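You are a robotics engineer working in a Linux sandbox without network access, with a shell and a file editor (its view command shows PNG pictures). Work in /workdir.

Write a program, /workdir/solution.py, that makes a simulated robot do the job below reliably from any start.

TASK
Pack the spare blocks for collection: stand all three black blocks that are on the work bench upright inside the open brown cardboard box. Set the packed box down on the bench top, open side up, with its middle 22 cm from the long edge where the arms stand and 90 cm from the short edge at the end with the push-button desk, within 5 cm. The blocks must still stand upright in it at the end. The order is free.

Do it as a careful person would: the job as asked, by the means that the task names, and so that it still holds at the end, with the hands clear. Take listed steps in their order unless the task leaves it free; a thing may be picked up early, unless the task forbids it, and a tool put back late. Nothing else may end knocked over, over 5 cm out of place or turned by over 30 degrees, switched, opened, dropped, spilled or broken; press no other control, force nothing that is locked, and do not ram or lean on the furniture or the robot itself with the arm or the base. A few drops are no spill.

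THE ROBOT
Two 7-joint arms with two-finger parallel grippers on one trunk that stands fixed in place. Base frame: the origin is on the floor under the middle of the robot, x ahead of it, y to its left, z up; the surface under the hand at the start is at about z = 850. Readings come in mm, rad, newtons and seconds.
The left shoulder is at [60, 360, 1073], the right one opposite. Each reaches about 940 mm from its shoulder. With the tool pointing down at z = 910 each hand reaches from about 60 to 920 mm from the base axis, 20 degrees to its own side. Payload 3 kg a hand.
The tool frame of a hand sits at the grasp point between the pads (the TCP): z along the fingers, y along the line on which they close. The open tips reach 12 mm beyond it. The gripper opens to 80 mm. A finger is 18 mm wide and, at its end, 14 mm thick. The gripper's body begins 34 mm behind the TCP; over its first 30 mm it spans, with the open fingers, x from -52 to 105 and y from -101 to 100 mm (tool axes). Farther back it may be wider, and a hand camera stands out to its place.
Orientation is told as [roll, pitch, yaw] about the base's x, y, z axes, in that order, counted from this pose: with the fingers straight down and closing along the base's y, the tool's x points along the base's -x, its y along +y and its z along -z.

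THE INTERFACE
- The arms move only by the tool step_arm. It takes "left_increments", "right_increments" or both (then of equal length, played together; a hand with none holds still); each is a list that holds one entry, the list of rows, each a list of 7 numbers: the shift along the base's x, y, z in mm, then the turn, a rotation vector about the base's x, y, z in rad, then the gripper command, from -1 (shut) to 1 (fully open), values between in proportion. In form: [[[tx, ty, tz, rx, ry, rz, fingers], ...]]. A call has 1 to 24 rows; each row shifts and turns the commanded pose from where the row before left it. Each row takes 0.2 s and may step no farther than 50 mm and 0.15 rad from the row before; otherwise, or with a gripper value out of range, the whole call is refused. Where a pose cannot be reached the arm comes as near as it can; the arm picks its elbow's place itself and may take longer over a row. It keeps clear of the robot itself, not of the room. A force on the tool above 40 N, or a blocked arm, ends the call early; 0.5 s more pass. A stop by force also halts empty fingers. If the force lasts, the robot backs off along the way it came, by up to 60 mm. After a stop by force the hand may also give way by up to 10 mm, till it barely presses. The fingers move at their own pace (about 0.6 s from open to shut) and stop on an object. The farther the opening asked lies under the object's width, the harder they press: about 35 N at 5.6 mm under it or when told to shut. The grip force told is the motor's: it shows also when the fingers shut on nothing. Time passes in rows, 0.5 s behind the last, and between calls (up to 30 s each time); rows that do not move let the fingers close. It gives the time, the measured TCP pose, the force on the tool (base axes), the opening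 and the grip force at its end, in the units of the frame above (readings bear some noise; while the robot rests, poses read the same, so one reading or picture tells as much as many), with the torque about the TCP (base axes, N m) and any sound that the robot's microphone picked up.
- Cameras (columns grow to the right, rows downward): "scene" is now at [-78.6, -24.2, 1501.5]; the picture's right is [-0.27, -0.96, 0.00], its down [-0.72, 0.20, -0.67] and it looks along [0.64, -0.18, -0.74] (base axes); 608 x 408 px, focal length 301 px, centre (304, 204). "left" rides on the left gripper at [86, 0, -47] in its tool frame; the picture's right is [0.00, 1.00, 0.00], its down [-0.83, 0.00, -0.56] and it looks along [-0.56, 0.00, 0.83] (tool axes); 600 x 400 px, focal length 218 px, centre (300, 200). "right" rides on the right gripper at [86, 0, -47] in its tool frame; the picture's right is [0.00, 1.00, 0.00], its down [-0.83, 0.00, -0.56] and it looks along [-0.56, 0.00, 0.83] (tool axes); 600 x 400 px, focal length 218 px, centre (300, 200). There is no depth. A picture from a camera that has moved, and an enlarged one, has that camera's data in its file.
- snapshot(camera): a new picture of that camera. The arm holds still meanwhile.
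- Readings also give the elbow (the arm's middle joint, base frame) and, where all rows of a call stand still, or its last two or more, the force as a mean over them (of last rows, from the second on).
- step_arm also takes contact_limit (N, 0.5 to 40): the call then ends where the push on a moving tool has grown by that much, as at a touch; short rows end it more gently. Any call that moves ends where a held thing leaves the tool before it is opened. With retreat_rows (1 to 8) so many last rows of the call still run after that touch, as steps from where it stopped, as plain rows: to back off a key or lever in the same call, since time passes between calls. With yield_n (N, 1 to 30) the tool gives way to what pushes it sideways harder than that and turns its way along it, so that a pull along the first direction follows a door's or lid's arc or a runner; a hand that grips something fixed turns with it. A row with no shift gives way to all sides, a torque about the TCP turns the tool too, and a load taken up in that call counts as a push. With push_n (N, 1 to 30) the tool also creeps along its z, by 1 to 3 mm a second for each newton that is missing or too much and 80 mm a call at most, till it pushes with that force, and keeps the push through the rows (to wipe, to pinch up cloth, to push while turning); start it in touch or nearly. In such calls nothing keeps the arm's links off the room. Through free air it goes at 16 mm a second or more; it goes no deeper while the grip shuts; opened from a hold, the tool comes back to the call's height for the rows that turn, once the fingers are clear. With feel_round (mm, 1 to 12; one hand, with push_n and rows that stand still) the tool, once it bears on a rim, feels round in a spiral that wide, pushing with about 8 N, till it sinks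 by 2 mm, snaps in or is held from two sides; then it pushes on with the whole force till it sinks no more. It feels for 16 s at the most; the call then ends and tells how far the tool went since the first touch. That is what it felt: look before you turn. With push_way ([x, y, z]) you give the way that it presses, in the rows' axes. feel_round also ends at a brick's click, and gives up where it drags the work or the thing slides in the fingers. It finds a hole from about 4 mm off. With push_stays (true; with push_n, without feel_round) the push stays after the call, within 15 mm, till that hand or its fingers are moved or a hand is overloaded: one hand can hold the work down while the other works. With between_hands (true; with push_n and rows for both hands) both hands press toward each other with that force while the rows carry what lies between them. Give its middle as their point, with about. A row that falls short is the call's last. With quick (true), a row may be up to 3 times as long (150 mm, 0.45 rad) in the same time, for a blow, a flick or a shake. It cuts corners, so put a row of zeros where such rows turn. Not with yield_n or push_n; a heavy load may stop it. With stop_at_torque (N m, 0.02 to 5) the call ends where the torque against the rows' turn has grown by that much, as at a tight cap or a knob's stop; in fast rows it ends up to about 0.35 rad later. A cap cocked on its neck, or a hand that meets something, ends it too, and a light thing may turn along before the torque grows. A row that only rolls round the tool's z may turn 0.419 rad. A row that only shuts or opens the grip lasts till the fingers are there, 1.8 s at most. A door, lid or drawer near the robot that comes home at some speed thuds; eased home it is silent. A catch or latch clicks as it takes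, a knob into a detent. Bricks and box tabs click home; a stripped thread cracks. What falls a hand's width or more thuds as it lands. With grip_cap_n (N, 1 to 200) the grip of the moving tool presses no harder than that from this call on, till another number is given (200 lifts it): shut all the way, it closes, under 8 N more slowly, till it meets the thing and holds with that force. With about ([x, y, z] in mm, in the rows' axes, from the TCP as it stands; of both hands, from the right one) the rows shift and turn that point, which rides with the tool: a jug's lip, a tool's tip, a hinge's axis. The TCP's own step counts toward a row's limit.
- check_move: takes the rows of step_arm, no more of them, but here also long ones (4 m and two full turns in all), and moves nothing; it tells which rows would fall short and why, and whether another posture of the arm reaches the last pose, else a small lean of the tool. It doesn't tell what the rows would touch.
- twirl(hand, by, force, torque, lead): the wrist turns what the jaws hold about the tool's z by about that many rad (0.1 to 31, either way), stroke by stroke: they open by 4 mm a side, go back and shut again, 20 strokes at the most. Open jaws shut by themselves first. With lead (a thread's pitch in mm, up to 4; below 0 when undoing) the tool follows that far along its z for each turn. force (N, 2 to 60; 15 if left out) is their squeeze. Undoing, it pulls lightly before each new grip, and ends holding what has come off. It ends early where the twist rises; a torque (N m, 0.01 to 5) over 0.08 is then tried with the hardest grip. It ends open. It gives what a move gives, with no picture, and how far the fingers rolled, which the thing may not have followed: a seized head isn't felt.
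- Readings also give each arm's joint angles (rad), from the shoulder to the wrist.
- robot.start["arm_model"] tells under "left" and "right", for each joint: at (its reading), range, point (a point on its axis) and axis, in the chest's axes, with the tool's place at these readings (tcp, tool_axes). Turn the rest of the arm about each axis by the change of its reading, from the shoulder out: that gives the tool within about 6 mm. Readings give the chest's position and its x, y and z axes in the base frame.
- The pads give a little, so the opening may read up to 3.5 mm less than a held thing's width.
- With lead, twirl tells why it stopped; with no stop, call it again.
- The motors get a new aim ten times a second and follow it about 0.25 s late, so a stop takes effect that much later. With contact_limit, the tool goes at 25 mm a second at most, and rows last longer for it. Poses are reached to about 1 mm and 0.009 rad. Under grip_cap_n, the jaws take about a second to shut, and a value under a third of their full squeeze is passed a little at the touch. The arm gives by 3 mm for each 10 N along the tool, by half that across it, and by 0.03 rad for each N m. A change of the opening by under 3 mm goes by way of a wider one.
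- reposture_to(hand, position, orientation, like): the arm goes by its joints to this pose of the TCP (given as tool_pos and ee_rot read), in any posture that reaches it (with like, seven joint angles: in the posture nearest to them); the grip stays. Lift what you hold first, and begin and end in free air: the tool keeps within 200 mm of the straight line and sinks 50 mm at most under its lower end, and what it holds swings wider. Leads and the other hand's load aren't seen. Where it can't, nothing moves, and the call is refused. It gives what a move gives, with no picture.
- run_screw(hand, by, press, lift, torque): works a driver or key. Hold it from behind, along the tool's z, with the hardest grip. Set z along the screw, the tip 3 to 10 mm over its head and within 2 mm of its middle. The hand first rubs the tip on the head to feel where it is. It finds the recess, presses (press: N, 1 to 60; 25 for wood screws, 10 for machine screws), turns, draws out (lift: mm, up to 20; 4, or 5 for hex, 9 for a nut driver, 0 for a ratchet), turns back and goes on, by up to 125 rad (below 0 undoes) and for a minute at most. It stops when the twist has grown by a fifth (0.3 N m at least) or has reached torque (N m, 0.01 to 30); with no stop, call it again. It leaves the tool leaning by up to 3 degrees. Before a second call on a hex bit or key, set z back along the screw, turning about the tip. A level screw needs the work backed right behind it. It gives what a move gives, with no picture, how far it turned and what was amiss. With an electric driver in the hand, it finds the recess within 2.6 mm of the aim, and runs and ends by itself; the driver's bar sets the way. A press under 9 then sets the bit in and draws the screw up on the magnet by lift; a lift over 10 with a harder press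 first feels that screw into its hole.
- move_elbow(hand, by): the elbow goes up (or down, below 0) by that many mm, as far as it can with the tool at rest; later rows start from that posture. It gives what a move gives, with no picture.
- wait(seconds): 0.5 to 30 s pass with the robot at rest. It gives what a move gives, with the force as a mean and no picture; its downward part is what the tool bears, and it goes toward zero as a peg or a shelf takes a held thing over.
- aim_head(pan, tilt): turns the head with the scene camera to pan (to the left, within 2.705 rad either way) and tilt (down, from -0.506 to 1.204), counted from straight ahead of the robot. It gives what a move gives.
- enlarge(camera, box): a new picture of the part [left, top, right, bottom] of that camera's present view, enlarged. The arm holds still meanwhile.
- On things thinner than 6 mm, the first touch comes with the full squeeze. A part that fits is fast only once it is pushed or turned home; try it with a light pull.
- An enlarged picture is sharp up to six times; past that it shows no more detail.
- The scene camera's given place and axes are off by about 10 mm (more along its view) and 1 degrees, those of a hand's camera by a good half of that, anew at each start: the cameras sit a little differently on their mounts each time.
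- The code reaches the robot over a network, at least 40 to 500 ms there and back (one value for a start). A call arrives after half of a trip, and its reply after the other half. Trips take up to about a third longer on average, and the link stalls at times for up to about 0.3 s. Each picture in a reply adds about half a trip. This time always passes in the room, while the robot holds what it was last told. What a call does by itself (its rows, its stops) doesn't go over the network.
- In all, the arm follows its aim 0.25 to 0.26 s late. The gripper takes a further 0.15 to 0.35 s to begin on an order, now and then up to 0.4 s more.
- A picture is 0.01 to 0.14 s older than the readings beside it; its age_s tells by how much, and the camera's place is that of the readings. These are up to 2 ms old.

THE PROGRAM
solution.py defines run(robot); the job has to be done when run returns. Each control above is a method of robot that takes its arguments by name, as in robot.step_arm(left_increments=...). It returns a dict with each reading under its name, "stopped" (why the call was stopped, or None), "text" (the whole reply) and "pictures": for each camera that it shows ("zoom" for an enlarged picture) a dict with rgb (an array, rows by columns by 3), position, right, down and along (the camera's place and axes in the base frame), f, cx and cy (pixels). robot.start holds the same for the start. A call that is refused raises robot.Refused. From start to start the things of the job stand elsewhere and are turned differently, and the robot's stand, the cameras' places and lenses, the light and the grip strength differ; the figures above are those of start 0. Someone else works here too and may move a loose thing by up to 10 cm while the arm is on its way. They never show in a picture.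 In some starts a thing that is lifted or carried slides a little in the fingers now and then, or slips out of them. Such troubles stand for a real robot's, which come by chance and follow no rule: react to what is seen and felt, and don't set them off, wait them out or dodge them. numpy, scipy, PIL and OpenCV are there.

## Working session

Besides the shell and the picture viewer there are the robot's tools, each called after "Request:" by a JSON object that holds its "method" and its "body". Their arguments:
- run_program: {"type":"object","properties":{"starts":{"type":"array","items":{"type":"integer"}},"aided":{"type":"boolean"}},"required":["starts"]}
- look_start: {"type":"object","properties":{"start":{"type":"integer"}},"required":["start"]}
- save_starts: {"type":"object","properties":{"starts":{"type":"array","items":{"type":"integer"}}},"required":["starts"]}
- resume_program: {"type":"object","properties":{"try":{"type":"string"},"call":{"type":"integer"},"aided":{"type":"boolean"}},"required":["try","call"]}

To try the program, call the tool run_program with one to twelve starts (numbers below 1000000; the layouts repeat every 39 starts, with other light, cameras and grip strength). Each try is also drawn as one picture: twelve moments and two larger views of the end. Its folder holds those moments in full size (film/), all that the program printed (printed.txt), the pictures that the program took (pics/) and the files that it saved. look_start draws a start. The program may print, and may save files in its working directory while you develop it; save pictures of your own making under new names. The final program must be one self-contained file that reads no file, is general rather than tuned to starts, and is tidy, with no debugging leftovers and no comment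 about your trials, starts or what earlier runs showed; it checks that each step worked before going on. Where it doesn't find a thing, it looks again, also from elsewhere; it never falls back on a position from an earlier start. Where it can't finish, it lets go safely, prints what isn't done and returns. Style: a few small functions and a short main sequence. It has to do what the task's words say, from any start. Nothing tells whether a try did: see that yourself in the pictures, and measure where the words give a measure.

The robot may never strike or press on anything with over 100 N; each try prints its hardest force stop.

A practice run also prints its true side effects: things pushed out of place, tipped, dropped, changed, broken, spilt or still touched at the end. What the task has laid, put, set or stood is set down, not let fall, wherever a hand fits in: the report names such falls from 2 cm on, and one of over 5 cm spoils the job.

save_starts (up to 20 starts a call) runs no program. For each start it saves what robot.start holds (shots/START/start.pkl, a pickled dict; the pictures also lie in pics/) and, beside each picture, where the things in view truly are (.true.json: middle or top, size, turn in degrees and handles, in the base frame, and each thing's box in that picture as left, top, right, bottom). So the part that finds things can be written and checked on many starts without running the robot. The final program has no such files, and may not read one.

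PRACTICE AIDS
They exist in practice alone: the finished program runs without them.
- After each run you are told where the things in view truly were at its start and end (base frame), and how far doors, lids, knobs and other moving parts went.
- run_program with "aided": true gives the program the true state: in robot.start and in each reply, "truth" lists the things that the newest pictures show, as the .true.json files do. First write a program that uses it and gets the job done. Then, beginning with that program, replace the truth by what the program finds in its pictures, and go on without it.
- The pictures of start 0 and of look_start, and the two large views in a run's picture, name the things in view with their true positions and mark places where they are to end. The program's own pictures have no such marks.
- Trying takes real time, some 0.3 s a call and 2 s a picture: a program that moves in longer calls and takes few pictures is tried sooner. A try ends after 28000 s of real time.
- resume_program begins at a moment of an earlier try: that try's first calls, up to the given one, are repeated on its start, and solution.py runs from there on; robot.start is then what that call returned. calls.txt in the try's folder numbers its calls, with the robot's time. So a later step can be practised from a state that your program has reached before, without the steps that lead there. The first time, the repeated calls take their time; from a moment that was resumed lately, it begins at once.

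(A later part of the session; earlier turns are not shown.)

Request:
{"method": "run_program", "body": {"starts": [1055,1056,1057,1058,1059,1060,1061,1062,1063,1064,1065,1066]}}

```text
start 1055: the program ran to its end; ended at 404 s after 239 calls; force stops 0; side effects: none; picture: runs/050_start1055/film.png
truly, at the start (base frame, mm): black block middle [417.0, 170.0, 898.0], turned -98.0 degrees; black block middle [321.0, -64.0, 898.0], turned -89.0 degrees; black block middle [455.0, -165.0, 898.0], turned -67.0 degrees; open cardboard box middle [739.0, 23.0, 930.0], turned 81.0 degrees; work bench top [710.0, 250.0, 850.0], turned -90.0 degrees; pivot bush middle [652.0, -292.0, 863.0], turned -90.0 degrees; pivot bush middle [648.0, -322.0, 863.0], turned -70.0 degrees; pivot bush middle [678.0, -308.0, 863.0], turned -50.0 degrees; pivot bush middle [722.0, -284.0, 864.0], turned -131.0 degrees; parts bin middle [710.0, -320.0, 885.0], turned -90.0 degrees; pivot bush middle [677.0, -353.0, 864.0], turned -76.0 degrees; pivot bush middle [724.0, -339.0, 864.0], turned 34.0 degrees; plug gauge middle [547.0, 485.0, 856.0], turned -78.0 degrees; line start button middle [725.0, -475.0, 943.0], slid to -0.0 (shut 0.0, open 4.0)
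truly, at the end (base frame, mm): black block middle [559.0, 89.0, 904.0], turned 0.0 degrees; ship carton top [514.0, 52.0, 856.0], turned 90.0 degrees; black block middle [556.0, 15.0, 904.0], turned 180.0 degrees; black block middle [471.0, 53.0, 904.0], turned -1.0 degrees; open cardboard box middle [517.0, 54.0, 930.0], turned 90.0 degrees; pivot bush middle [652.0, -292.0, 863.0], turned -90.0 degrees; pivot bush middle [648.0, -322.0, 863.0], turned -70.0 degrees; pivot bush middle [678.0, -308.0, 863.0], turned -50.0 degrees; pivot bush middle [677.0, -353.0, 864.0], turned -76.0 degrees; parts bin middle [710.0, -320.0, 885.0], turned -90.0 degrees; pivot bush middle [722.0, -284.0, 864.0], turned -131.0 degrees; line start button middle [725.0, -475.0, 943.0], slid to -0.0 (shut 0.0, open 4.0); pivot bush middle [724.0, -339.0, 864.0], turned 34.0 degrees; far belt button middle [815.0, -475.0, 943.0], slid to -0.0 (shut 0.0, open 4.0)
truly, parts that move: line start button slides from 0 (shut) to 4 (open) mm: -0 at the start, -0 to -0 on the way, -0 at the end; stop button slides from 0 (shut) to 4 (open) mm: -0 at the start, -0 to -0 on the way, -0 at the end; parts scale tare button slides from 0 (shut) to 2 (open) mm: -0 at the start, -0 to -0 on the way, -0 at the end; reset button slides from 0 (shut) to 4 (open) mm: -0 at the start, -0 to -0 on the way, -0 at the end; emergency stop button slides from 0 (shut) to 7 (open) mm: 0 at the start, 0 to 0 on the way, 0 at the end; near belt button slides from 0 (shut) to 4 (open) mm: -0 at the start, -0 to -0 on the way, -0 at the end; air valve lever turns from 0 (shut) to 90 (open) degrees: 0 at the start, 0 to 0 on the way, 0 at the end; far belt button slides from 0 (shut) to 4 (open) mm: -0 at the start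, -0 to -0 on the way, -0 at the end
Done.

start 1056: the program ran to its end; ended at 594 s after 368 calls; force stops 0; side effects: none; picture: runs/050_start1056/film.png
truly, at the start (base frame, mm): black block middle [328.0, 245.0, 898.0], turned -72.0 degrees; ship carton top [794.0, 6.0, 856.0], turned -103.0 degrees; black block middle [399.0, 40.0, 898.0], turned -145.0 degrees; black block middle [554.0, -41.0, 898.0], turned -4.0 degrees; open cardboard box middle [791.0, 4.0, 930.0], turned -103.0 degrees; work bench top [710.0, 150.0, 850.0], turned -90.0 degrees; pivot bush middle [652.0, -392.0, 863.0], turned -90.0 degrees; pivot bush middle [678.0, -408.0, 863.0], turned -50.0 degrees; parts bin middle [710.0, -420.0, 885.0], turned -90.0 degrees; pivot bush middle [648.0, -422.0, 863.0], turned -70.0 degrees; pivot bush middle [724.0, -440.0, 864.0], turned 34.0 degrees; pivot bush middle [677.0, -453.0, 864.0], turned -76.0 degrees; cap screw middle [847.0, -403.0, 859.0], turned 8.0 degrees; plug gauge middle [626.0, 495.0, 856.0], turned -78.0 degrees; cap screw middle [871.0, -408.0, 859.0], turned 20.0 degrees; line start button middle [725.0, -575.0, 943.0], slid to -0.0 (shut 0.0, open 4.0)
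truly, at the end (base frame, mm): black block middle [472.0, -50.0, 904.0], turned -180.0 degrees; ship carton top [512.0, -48.0, 856.0], turned -90.0 degrees; black block middle [557.0, -84.0, 904.0], turned -180.0 degrees; black block middle [559.0, -12.0, 904.0], turned 0.0 degrees; open cardboard box middle [510.0, -50.0, 930.0], turned -90.0 degrees; work bench top [710.0, 150.0, 850.0], turned -90.0 degrees; plug gauge middle [626.0, 495.0, 856.0], turned -78.0 degrees
truly, parts that move: line start button slides from 0 (shut) to 4 (open) mm: -0 at the start, -0 to -0 on the way, -0 at the end; parts scale tare button slides from 0 (shut) to 2 (open) mm: -0 at the start, -0 to -0 on the way, -0 at the end; stop button slides from 0 (shut) to 4 (open) mm: -0 at the start, -0 to -0 on the way, -0 at the end; reset button slides from 0 (shut) to 4 (open) mm: -0 at the start, -0 to -0 on the way, -0 at the end; emergency stop button slides from 0 (shut) to 7 (open) mm: 0 at the start, 0 to 0 on the way, 0 at the end; far belt button slides from 0 (shut) to 4 (open) mm: -0 at the start, -0 to -0 on the way, -0 at the end; near belt button slides from 0 (shut) to 4 (open) mm: -0 at the start, -0 to -0 on the way, -0 at the end; top bench drawer slides from 0 (shut) to 420 (open) mm: 0 at the start, 0 to 0 on the way, 0 at the end
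Looking again: the load slipped.
Done.

start 1057: the program ran to its end; ended at 317 s after 212 calls; force stops 0; side effects: none; picture: runs/050_start1057/film.png
truly, at the start (base frame, mm): black block middle [346.0, 9.0, 898.0], turned 34.0 degrees; black block middle [427.0, -202.0, 898.0], turned -26.0 degrees; black block middle [463.0, -354.0, 898.0], turned 177.0 degrees; open cardboard box middle [691.0, -58.0, 930.0], turned -63.0 degrees; work bench top [710.0, 150.0, 850.0], turned -90.0 degrees; pivot bush middle [652.0, -392.0, 863.0], turned -90.0 degrees; pivot bush middle [648.0, -422.0, 863.0], turned -70.0 degrees; pivot bush middle [678.0, -408.0, 863.0], turned -50.0 degrees; pivot bush middle [677.0, -453.0, 864.0], turned -76.0 degrees; parts bin middle [710.0, -420.0, 885.0], turned -90.0 degrees; pivot bush middle [722.0, -385.0, 864.0], turned -131.0 degrees; line start button middle [725.0, -575.0, 943.0], slid to -0.0 (shut 0.0, open 4.0); pivot bush middle [724.0, -440.0, 864.0], turned 34.0 degrees
truly, at the end (base frame, mm): black block middle [559.0, -13.0, 904.0], turned 0.0 degrees; ship carton top [512.0, -47.0, 856.0], turned -90.0 degrees; black block middle [464.0, -48.0, 904.0], turned -180.0 degrees; black block middle [552.0, -83.0, 904.0], turned -180.0 degrees; open cardboard box middle [509.0, -49.0, 930.0], turned -90.0 degrees; work bench top [710.0, 150.0, 850.0], turned -90.0 degrees; plug gauge middle [626.0, 325.0, 856.0], turned -78.0 degrees
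truly, parts that move: line start button slides from 0 (shut) to 4 (open) mm: -0 at the start, -0 to -0 on the way, -0 at the end; parts scale tare button slides from 0 (shut) to 2 (open) mm: -0 at the start, -0 to -0 on the way, -0 at the end; stop button slides from 0 (shut) to 4 (open) mm: -0 at the start, -0 to -0 on the way, -0 at the end; reset button slides from 0 (shut) to 4 (open) mm: -0 at the start, -0 to -0 on the way, -0 at the end; emergency stop button slides from 0 (shut) to 7 (open) mm: 0 at the start, 0 to 0 on the way, 0 at the end; far belt button slides from 0 (shut) to 4 (open) mm: -0 at the start, -0 to -0 on the way, -0 at the end
Done.

start 1058: the program ran to its end; ended at 315 s after 212 calls; force stops 0; side effects: none; picture: runs/050_start1058/film.png
truly, at the start (base frame, mm): black block middle [586.0, 299.0, 898.0], turned 50.0 degrees; black block middle [484.0, 33.0, 898.0], turned 45.0 degrees; black block middle [449.0, -198.0, 898.0], turned -97.0 degrees; open cardboard box middle [790.0, -101.0, 930.0], turned 46.0 degrees; work bench top [710.0, 150.0, 850.0], turned -90.0 degrees; pivot bush middle [652.0, -392.0, 863.0], turned -90.0 degrees; pivot bush middle [648.0, -422.0, 863.0], turned -70.0 degrees; pivot bush middle [678.0, -408.0, 863.0], turned -50.0 degrees; pivot bush middle [722.0, -384.0, 864.0], turned -131.0 degrees; pivot bush middle [677.0, -453.0, 864.0], turned -76.0 degrees; parts bin middle [710.0, -420.0, 885.0], turned -90.0 degrees; pivot bush middle [724.0, -439.0, 864.0], turned 34.0 degrees; plug gauge middle [626.0, 489.0, 856.0], turned -78.0 degrees; line start button middle [725.0, -575.0, 943.0], slid to -0.0 (shut 0.0, open 4.0); parts scale tare button middle [644.0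, 585.0, 869.0], slid to -0.0 (shut 0.0, open 2.0)
truly, at the end (base frame, mm): black block middle [557.0, -8.0, 904.0], turned 1.0 degrees; ship carton top [512.0, -48.0, 856.0], turned 90.0 degrees; black block middle [473.0, -50.0, 904.0], turned 1.0 degrees; black block middle [556.0, -84.0, 904.0], turned -178.0 degrees; open cardboard box middle [515.0, -46.0, 930.0], turned 90.0 degrees; work bench top [710.0, 150.0, 850.0], turned -90.0 degrees; plug gauge middle [626.0, 489.0, 856.0], turned -78.0 degrees
truly, parts that move: line start button slides from 0 (shut) to 4 (open) mm: -0 at the start, -0 to -0 on the way, -0 at the end; parts scale tare button slides from 0 (shut) to 2 (open) mm: -0 at the start, -0 to -0 on the way, -0 at the end; stop button slides from 0 (shut) to 4 (open) mm: -0 at the start, -0 to -0 on the way, -0 at the end; reset button slides from 0 (shut) to 4 (open) mm: -0 at the start, -0 to -0 on the way, -0 at the end; emergency stop button slides from 0 (shut) to 7 (open) mm: 0 at the start, 0 to 0 on the way, 0 at the end; far belt button slides from 0 (shut) to 4 (open) mm: -0 at the start, -0 to -0 on the way, -0 at the end
Done.

start 1059: the program ran to its end; ended at 785 s after 429 calls; force stops 0; side effects: none; picture: runs/050_start1059/film.png
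truly, at the start (base frame, mm): black block middle [398.0, 106.0, 898.0], turned -113.0 degrees; ship carton top [709.0, 24.0, 856.0], turned -55.0 degrees; black block middle [370.0, -54.0, 898.0], turned -97.0 degrees; black block middle [570.0, -261.0, 898.0], turned 163.0 degrees; open cardboard box middle [708.0, 21.0, 930.0], turned -55.0 degrees; work bench top [710.0, 150.0, 850.0], turned -90.0 degrees; pivot bush middle [652.0, -392.0, 863.0], turned -90.0 degrees; pivot bush middle [648.0, -422.0, 863.0], turned -70.0 degrees; pivot bush middle [678.0, -408.0, 863.0], turned -50.0 degrees; pivot bush middle [722.0, -385.0, 864.0], turned -131.0 degrees; plug gauge middle [626.0, 441.0, 856.0], turned -78.0 degrees; parts bin middle [710.0, -420.0, 885.0], turned -90.0 degrees; pivot bush middle [677.0, -453.0, 864.0], turned -76.0 degrees; pivot bush middle [724.0, -440.0, 864.0], turned 34.0 degrees; line start button middle [725.0, -575.0, 943.0], slid to -0.0 (shut 0.0, open 4.0)
truly, at the end (base frame, mm): black block middle [555.0, -13.0, 904.0], turned 180.0 degrees; ship carton top [512.0, -47.0, 856.0], turned -90.0 degrees; black block middle [556.0, -84.0, 904.0], turned 180.0 degrees; black block middle [469.0, -48.0, 904.0], turned 0.0 degrees; open cardboard box middle [509.0, -49.0, 930.0], turned -90.0 degrees; work bench top [710.0, 150.0, 850.0], turned -90.0 degrees; plug gauge middle [626.0, 441.0, 856.0], turned -78.0 degrees
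truly, parts that move: line start button slides from 0 (shut) to 4 (open) mm: -0 at the start, -0 to -0 on the way, -0 at the end; parts scale tare button slides from 0 (shut) to 2 (open) mm: -0 at the start, -0 to -0 on the way, -0 at the end; stop button slides from 0 (shut) to 4 (open) mm: -0 at the start, -0 to -0 on the way, -0 at the end; reset button slides from 0 (shut) to 4 (open) mm: -0 at the start, -0 to -0 on the way, -0 at the end; emergency stop button slides from 0 (shut) to 7 (open) mm: 0 at the start, 0 to 0 on the way, 0 at the end; far belt button slides from 0 (shut) to 4 (open) mm: -0 at the start, -0 to -0 on the way, -0 at the end; line direction switch turns from -40 (shut) to 40 (open) degrees: -40 at the start, -40 to -40 on the way, -40 at the end; ram switch turns from -40 (shut) to 40 (open) degrees: -40 at the start, -40 to -40 on the way, -40 at the end
Looking again: the load slipped.
Looking again: the block has slid in the fingers.
Looking again: the load slipped.
Looking again: the block has slid in the fingers.
Looking again: the load slipped.
Done.

start 1060: the program ran to its end; ended at 340 s after 238 calls; force stops 0; side effects: none; picture: runs/050_start1060/film.png
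truly, at the start (base frame, mm): black block middle [376.0, 155.0, 898.0], turned 160.0 degrees; black block middle [485.0, 45.0, 898.0], turned 167.0 degrees; black block middle [570.0, -235.0, 898.0], turned -9.0 degrees; open cardboard box middle [779.0, 38.0, 930.0], turned 106.0 degrees; pivot bush middle [652.0, -392.0, 863.0], turned -90.0 degrees; pivot bush middle [678.0, -408.0, 863.0], turned -50.0 degrees; pivot bush middle [648.0, -422.0, 863.0], turned -70.0 degrees; parts bin middle [710.0, -420.0, 885.0], turned -90.0 degrees; pivot bush middle [677.0, -453.0, 864.0], turned -76.0 degrees; pivot bush middle [724.0, -440.0, 864.0], turned 34.0 degrees; plug gauge middle [626.0, 432.0, 856.0], turned -78.0 degrees; line start button middle [725.0, -575.0, 943.0], slid to -0.0 (shut 0.0, open 4.0); cap screw middle [867.0, -454.0, 859.0], turned 94.0 degrees; parts bin middle [910.0, -420.0, 885.0], turned -90.0 degrees
truly, at the end (base frame, mm): black block middle [474.0, -46.0, 904.0], turned 0.0 degrees; ship carton top [514.0, -46.0, 856.0], turned 90.0 degrees; black block middle [564.0, -8.0, 904.0], turned -180.0 degrees; black block middle [556.0, -80.0, 904.0], turned 0.0 degrees; open cardboard box middle [516.0, -44.0, 930.0], turned 90.0 degrees; work bench top [710.0, 150.0, 850.0], turned -90.0 degrees; plug gauge middle [626.0, 432.0, 856.0], turned -78.0 degrees
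truly, parts that move: line start button slides from 0 (shut) to 4 (open) mm: -0 at the start, -0 to -0 on the way, -0 at the end; parts scale tare button slides from 0 (shut) to 2 (open) mm: -0 at the start, -0 to -0 on the way, -0 at the end; stop button slides from 0 (shut) to 4 (open) mm: -0 at the start, -0 to -0 on the way, -0 at the end; reset button slides from 0 (shut) to 4 (open) mm: -0 at the start, -0 to -0 on the way, -0 at the end; emergency stop button slides from 0 (shut) to 7 (open) mm: 0 at the start, 0 to 0 on the way, 0 at the end; far belt button slides from 0 (shut) to 4 (open) mm: -0 at the start, -0 to -0 on the way, -0 at the end; top bench drawer slides from 0 (shut) to 420 (open) mm: 0 at the start, 0 to 0 on the way, 0 at the end
Done.

start 1061: the program ran to its end; ended at 355 s after 236 calls; force stops 0; side effects: none; picture: runs/050_start1061/film.png
truly, at the start (base frame, mm): black block middle [458.0, 201.0, 898.0], turned 146.0 degrees; black block middle [304.0, -82.0, 898.0], turned -3.0 degrees; black block middle [389.0, -305.0, 898.0], turned -179.0 degrees; open cardboard box middle [749.0, -66.0, 930.0], turned 35.0 degrees; work bench top [660.0, 150.0, 850.0], turned -90.0 degrees; pivot bush middle [602.0, -392.0, 863.0], turned -90.0 degrees; pivot bush middle [598.0, -422.0, 863.0], turned -70.0 degrees; pivot bush middle [628.0, -408.0, 863.0], turned -50.0 degrees; plug gauge middle [615.0, 385.0, 856.0], turned -78.0 degrees; pivot bush middle [627.0, -453.0, 864.0], turned -76.0 degrees; parts bin middle [660.0, -420.0, 885.0], turned -90.0 degrees; pivot bush middle [672.0, -384.0, 864.0], turned -131.0 degrees; pivot bush middle [674.0, -439.0, 864.0], turned 34.0 degrees; line start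 button middle [675.0, -575.0, 943.0], slid to -0.0 (shut 0.0, open 4.0); stop button middle [675.0, -670.0, 943.0], slid to -0.0 (shut 0.0, open 4.0)
truly, at the end (base frame, mm): black block middle [509.0, -13.0, 904.0], turned -180.0 degrees; ship carton top [461.0, -48.0, 856.0], turned 90.0 degrees; black block middle [508.0, -84.0, 904.0], turned 0.0 degrees; black block middle [422.0, -50.0, 904.0], turned 1.0 degrees; open cardboard box middle [464.0, -46.0, 930.0], turned 90.0 degrees; work bench top [660.0, 150.0, 850.0], turned -90.0 degrees; plug gauge middle [615.0, 385.0, 856.0], turned -78.0 degrees
truly, parts that move: line start button slides from 0 (shut) to 4 (open) mm: -0 at the start, -0 to -0 on the way, -0 at the end; stop button slides from 0 (shut) to 4 (open) mm: -0 at the start, -0 to -0 on the way, -0 at the end; parts scale tare button slides from 0 (shut) to 2 (open) mm: -0 at the start, -0 to -0 on the way, -0 at the end; reset button slides from 0 (shut) to 4 (open) mm: -0 at the start, -0 to -0 on the way, -0 at the end; emergency stop button slides from 0 (shut) to 7 (open) mm: 0 at the start, 0 to 0 on the way, 0 at the end; near belt button slides from 0 (shut) to 4 (open) mm: -0 at the start, -0 to -0 on the way, -0 at the end; far belt button slides from 0 (shut) to 4 (open) mm: -0 at the start, -0 to -0 on the way, -0 at the end
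Done.

start 1062: the program ran to its end; ended at 490 s after 264 calls; force stops 0; side effects: none; picture: runs/050_start1062/film.png
truly, at the start (base frame, mm): black block middle [510.0, 68.0, 898.0], turned -119.0 degrees; black block middle [350.0, 11.0, 898.0], turned -147.0 degrees; black block middle [334.0, -296.0, 898.0], turned -18.0 degrees; open cardboard box middle [787.0, -62.0, 930.0], turned 60.0 degrees; work bench top [710.0, 150.0, 850.0], turned -90.0 degrees; pivot bush middle [652.0, -392.0, 863.0], turned -90.0 degrees; pivot bush middle [648.0, -422.0, 863.0], turned -70.0 degrees; pivot bush middle [678.0, -408.0, 863.0], turned -50.0 degrees; pivot bush middle [677.0, -453.0, 864.0], turned -76.0 degrees; pivot bush middle [722.0, -385.0, 864.0], turned -131.0 degrees; parts bin middle [710.0, -420.0, 885.0], turned -90.0 degrees; pivot bush middle [724.0, -440.0, 864.0], turned 34.0 degrees; line start button middle [725.0, -575.0, 943.0], slid to -0.0 (shut 0.0, open 4.0); plug gauge middle [626.0, 315.0, 856.0], turned -78.0 degrees; stop button middle [725.0, -670.0, 943.0], slid to -0.0 (shut 0.0, open 4.0); cap screw middle [867.0, -454.0, 859.0], turned 94.0 degrees
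truly, at the end (base frame, mm): black block middle [474.0, -48.0, 904.0], turned -180.0 degrees; ship carton top [514.0, -48.0, 856.0], turned 90.0 degrees; black block middle [560.0, -12.0, 904.0], turned 180.0 degrees; black block middle [557.0, -81.0, 904.0], turned 0.0 degrees; open cardboard box middle [517.0, -46.0, 930.0], turned 90.0 degrees; work bench top [710.0, 150.0, 850.0], turned -90.0 degrees; plug gauge middle [626.0, 315.0, 856.0], turned -78.0 degrees
truly, parts that move: line start button slides from 0 (shut) to 4 (open) mm: -0 at the start, -0 to -0 on the way, -0 at the end; stop button slides from 0 (shut) to 4 (open) mm: -0 at the start, -0 to -0 on the way, -0 at the end; parts scale tare button slides from 0 (shut) to 2 (open) mm: -0 at the start, -0 to -0 on the way, -0 at the end; reset button slides from 0 (shut) to 4 (open) mm: -0 at the start, -0 to -0 on the way, -0 at the end; emergency stop button slides from 0 (shut) to 7 (open) mm: 0 at the start, 0 to 0 on the way, 0 at the end; top bench drawer slides from 0 (shut) to 420 (open) mm: 0 at the start, 0 to 0 on the way, 0 at the end; far belt button slides from 0 (shut) to 4 (open) mm: -0 at the start, -0 to -0 on the way, -0 at the end
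Looking again: the block has slid in the fingers.
Done.

start 1063: the program ran to its end; ended at 537 s after 349 calls; force stops 0; side effects: none; picture: runs/050_start1063/film.png
truly, at the start (base frame, mm): black block middle [340.0, 199.0, 898.0], turned 72.0 degrees; ship carton top [682.0, 60.0, 856.0], turned -108.0 degrees; black block middle [418.0, 91.0, 898.0], turned 171.0 degrees; black block middle [430.0, -165.0, 898.0], turned -122.0 degrees; open cardboard box middle [679.0, 59.0, 930.0], turned -108.0 degrees; work bench top [710.0, 200.0, 850.0], turned -90.0 degrees; plug gauge middle [626.0, 383.0, 856.0], turned -78.0 degrees; pivot bush middle [652.0, -342.0, 863.0], turned -90.0 degrees; pivot bush middle [648.0, -372.0, 863.0], turned -70.0 degrees; pivot bush middle [678.0, -358.0, 863.0], turned -50.0 degrees; parts bin middle [710.0, -370.0, 885.0], turned -90.0 degrees; pivot bush middle [677.0, -403.0, 864.0], turned -76.0 degrees; pivot bush middle [724.0, -390.0, 864.0], turned 34.0 degrees; parts scale tare button middle [644.0, 635.0, 869.0], slid to -0.0 (shut 0.0, open 2.0); line start button middle [725.0, -525.0, 943.0], slid to -0.0 (shut 0.0, open 4.0)
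truly, at the end (base frame, mm): black block middle [473.0, 0.0, 904.0], turned -1.0 degrees; black block middle [560.0, 34.0, 904.0], turned 180.0 degrees; black block middle [559.0, -40.0, 904.0], turned 179.0 degrees; open cardboard box middle [513.0, -4.0, 930.0], turned -91.0 degrees; work bench top [710.0, 200.0, 850.0], turned -90.0 degrees; plug gauge middle [626.0, 383.0, 856.0], turned -78.0 degrees
truly, parts that move: parts scale tare button slides from 0 (shut) to 2 (open) mm: -0 at the start, -0 to -0 on the way, -0 at the end; line start button slides from 0 (shut) to 4 (open) mm: -0 at the start, -0 to -0 on the way, -0 at the end; stop button slides from 0 (shut) to 4 (open) mm: -0 at the start, -0 to -0 on the way, -0 at the end; reset button slides from 0 (shut) to 4 (open) mm: -0 at the start, -0 to -0 on the way, -0 at the end; emergency stop button slides from 0 (shut) to 7 (open) mm: 0 at the start, 0 to 0 on the way, 0 at the end; far belt button slides from 0 (shut) to 4 (open) mm: -0 at the start, -0 to -0 on the way, -0 at the end; top bench drawer slides from 0 (shut) to 420 (open) mm: 0 at the start, 0 to 0 on the way, 0 at the end
Looking again: the load slipped.
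Looking again: the block has slid in the fingers.
Done.

start 1064: the program ran to its end; ended at 373 s after 240 calls; force stops 0; side effects: none; picture: runs/050_start1064/film.png
truly, at the start (base frame, mm): black block middle [373.0, 209.0, 898.0], turned -106.0 degrees; black block middle [394.0, 77.0, 898.0], turned -45.0 degrees; black block middle [412.0, -130.0, 898.0], turned 100.0 degrees; open cardboard box middle [794.0, 38.0, 930.0], turned 123.0 degrees; plug gauge middle [607.0, 385.0, 856.0], turned -78.0 degrees; pivot bush middle [702.0, -392.0, 863.0], turned -90.0 degrees; pivot bush middle [698.0, -422.0, 863.0], turned -70.0 degrees; pivot bush middle [728.0, -408.0, 863.0], turned -50.0 degrees; pivot bush middle [727.0, -453.0, 864.0], turned -76.0 degrees; parts bin middle [760.0, -420.0, 885.0], turned -90.0 degrees; pivot bush middle [774.0, -439.0, 864.0], turned 34.0 degrees; parts scale tare button middle [694.0, 585.0, 869.0], slid to -0.0 (shut 0.0, open 2.0); line start button middle [775.0, -575.0, 943.0], slid to -0.0 (shut 0.0, open 4.0)
truly, at the end (base frame, mm): black block middle [523.0, -49.0, 904.0], turned -179.0 degrees; ship carton top [562.0, -47.0, 856.0], turned 90.0 degrees; black block middle [609.0, -10.0, 904.0], turned 0.0 degrees; black block middle [606.0, -83.0, 904.0], turned 0.0 degrees; open cardboard box middle [565.0, -45.0, 930.0], turned 90.0 degrees; work bench top [760.0, 150.0, 850.0], turned -90.0 degrees; plug gauge middle [607.0, 385.0, 856.0], turned -78.0 degrees
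truly, parts that move: parts scale tare button slides from 0 (shut) to 2 (open) mm: -0 at the start, -0 to -0 on the way, -0 at the end; line start button slides from 0 (shut) to 4 (open) mm: -0 at the start, -0 to -0 on the way, -0 at the end; stop button slides from 0 (shut) to 4 (open) mm: -0 at the start, -0 to -0 on the way, -0 at the end; reset button slides from 0 (shut) to 4 (open) mm: -0 at the start, -0 to -0 on the way, -0 at the end; top bench drawer slides from 0 (shut) to 420 (open) mm: 0 at the start, 0 to 0 on the way, 0 at the end; far belt button slides from 0 (shut) to 4 (open) mm: -0 at the start, -0 to -0 on the way, -0 at the end
Done.

start 1065: the program ran to its end; ended at 712 s after 451 calls; force stops 0; side effects: none; picture: runs/050_start1065/film.png
truly, at the start (base frame, mm): black block middle [524.0, 29.0, 898.0], turned 72.0 degrees; black block middle [456.0, -254.0, 898.0], turned 110.0 degrees; black block middle [498.0, -348.0, 898.0], turned 144.0 degrees; open cardboard box middle [756.0, -66.0, 930.0], turned -176.0 degrees; work bench top [760.0, 150.0, 850.0], turned -90.0 degrees; plug gauge middle [638.0, 385.0, 856.0], turned -78.0 degrees; pivot bush middle [702.0, -392.0, 863.0], turned -90.0 degrees; pivot bush middle [698.0, -422.0, 863.0], turned -70.0 degrees; pivot bush middle [728.0, -408.0, 863.0], turned -50.0 degrees; pivot bush middle [727.0, -453.0, 864.0], turned -76.0 degrees; parts bin middle [760.0, -420.0, 885.0], turned -90.0 degrees; pivot bush middle [772.0, -385.0, 864.0], turned -131.0 degrees; pivot bush middle [774.0, -440.0, 864.0], turned 34.0 degrees; line start button middle [775.0, -575.0, 943.0], slid to -0.0 (shut 0.0, open 4.0)
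truly, at the end (base frame, mm): black block middle [606.0, -13.0, 904.0], turned 0.0 degrees; black block middle [606.0, -85.0, 904.0], turned 0.0 degrees; black block middle [520.0, -48.0, 904.0], turned -180.0 degrees; open cardboard box middle [558.0, -51.0, 930.0], turned -90.0 degrees; work bench top [760.0, 150.0, 850.0], turned -90.0 degrees; plug gauge middle [638.0, 385.0, 856.0], turned -78.0 degrees
truly, parts that move: line start button slides from 0 (shut) to 4 (open) mm: -0 at the start, -0 to -0 on the way, -0 at the end; parts scale tare button slides from 0 (shut) to 2 (open) mm: -0 at the start, -0 to -0 on the way, -0 at the end; stop button slides from 0 (shut) to 4 (open) mm: -0 at the start, -0 to -0 on the way, -0 at the end; reset button slides from 0 (shut) to 4 (open) mm: -0 at the start, -0 to -0 on the way, -0 at the end; far belt button slides from 0 (shut) to 4 (open) mm: -0 at the start, -0 to -0 on the way, -0 at the end; emergency stop button slides from 0 (shut) to 7 (open) mm: 0 at the start, 0 to 0 on the way, 0 at the end
Looking again: the load slipped.
Looking again: the load slipped.
Looking again: the load slipped.
Looking again: the load slipped.
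Done.

start 1066: the program ran to its end; ended at 800 s after 451 calls; force stops 0; side effects: none; picture: runs/050_start1066/film.png
truly, at the start (base frame, mm): black block middle [464.0, -14.0, 898.0], turned 48.0 degrees; black block middle [376.0, -248.0, 898.0], turned -133.0 degrees; black block middle [385.0, -384.0, 898.0], turned 21.0 degrees; open cardboard box middle [783.0, -121.0, 930.0], turned 175.0 degrees; work bench top [710.0, 100.0, 850.0], turned -90.0 degrees; plug gauge middle [626.0, 251.0, 856.0], turned -78.0 degrees; pivot bush middle [652.0, -442.0, 863.0], turned -90.0 degrees; pivot bush middle [648.0, -472.0, 863.0], turned -70.0 degrees; pivot bush middle [678.0, -458.0, 863.0], turned -50.0 degrees; pivot bush middle [677.0, -503.0, 864.0], turned -76.0 degrees; parts bin middle [710.0, -470.0, 885.0], turned -90.0 degrees; pivot bush middle [722.0, -435.0, 864.0], turned -131.0 degrees; pivot bush middle [724.0, -490.0, 864.0], turned 34.0 degrees
truly, at the end (base frame, mm): black block middle [559.0, -65.0, 904.0], turned -179.0 degrees; black block middle [561.0, -135.0, 904.0], turned -180.0 degrees; black block middle [473.0, -98.0, 904.0], turned -180.0 degrees; open cardboard box middle [515.0, -97.0, 930.0], turned 90.0 degrees; work bench top [710.0, 100.0, 850.0], turned -90.0 degrees; plug gauge middle [626.0, 251.0, 856.0], turned -78.0 degrees
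truly, parts that move: parts scale tare button slides from 0 (shut) to 2 (open) mm: -0 at the start, -0 to -0 on the way, -0 at the end; line start button slides from 0 (shut) to 4 (open) mm: -0 at the start, -0 to -0 on the way, -0 at the end; far belt button slides from 0 (shut) to 4 (open) mm: -0 at the start, -0 to -0 on the way, -0 at the end; stop button slides from 0 (shut) to 4 (open) mm: -0 at the start, -0 to -0 on the way, -0 at the end; reset button slides from 0 (shut) to 4 (open) mm: -0 at the start, -0 to -0 on the way, -0 at the end; emergency stop button slides from 0 (shut) to 7 (open) mm: 0 at the start, 0 to 0 on the way, 0 at the end; air valve lever turns from 0 (shut) to 90 (open) degrees: 0 at the start, 0 to 0 on the way, 0 at the end; near belt button slides from 0 (shut) to 4 (open) mm: -0 at the start, -0 to -0 on the way, -0 at the end
Looking again: the load slipped.
Looking again: the load slipped.
Looking again: the load slipped.
Looking again: the block has slid in the fingers.
Looking again: the block has slid in the fingers.
Done.
```

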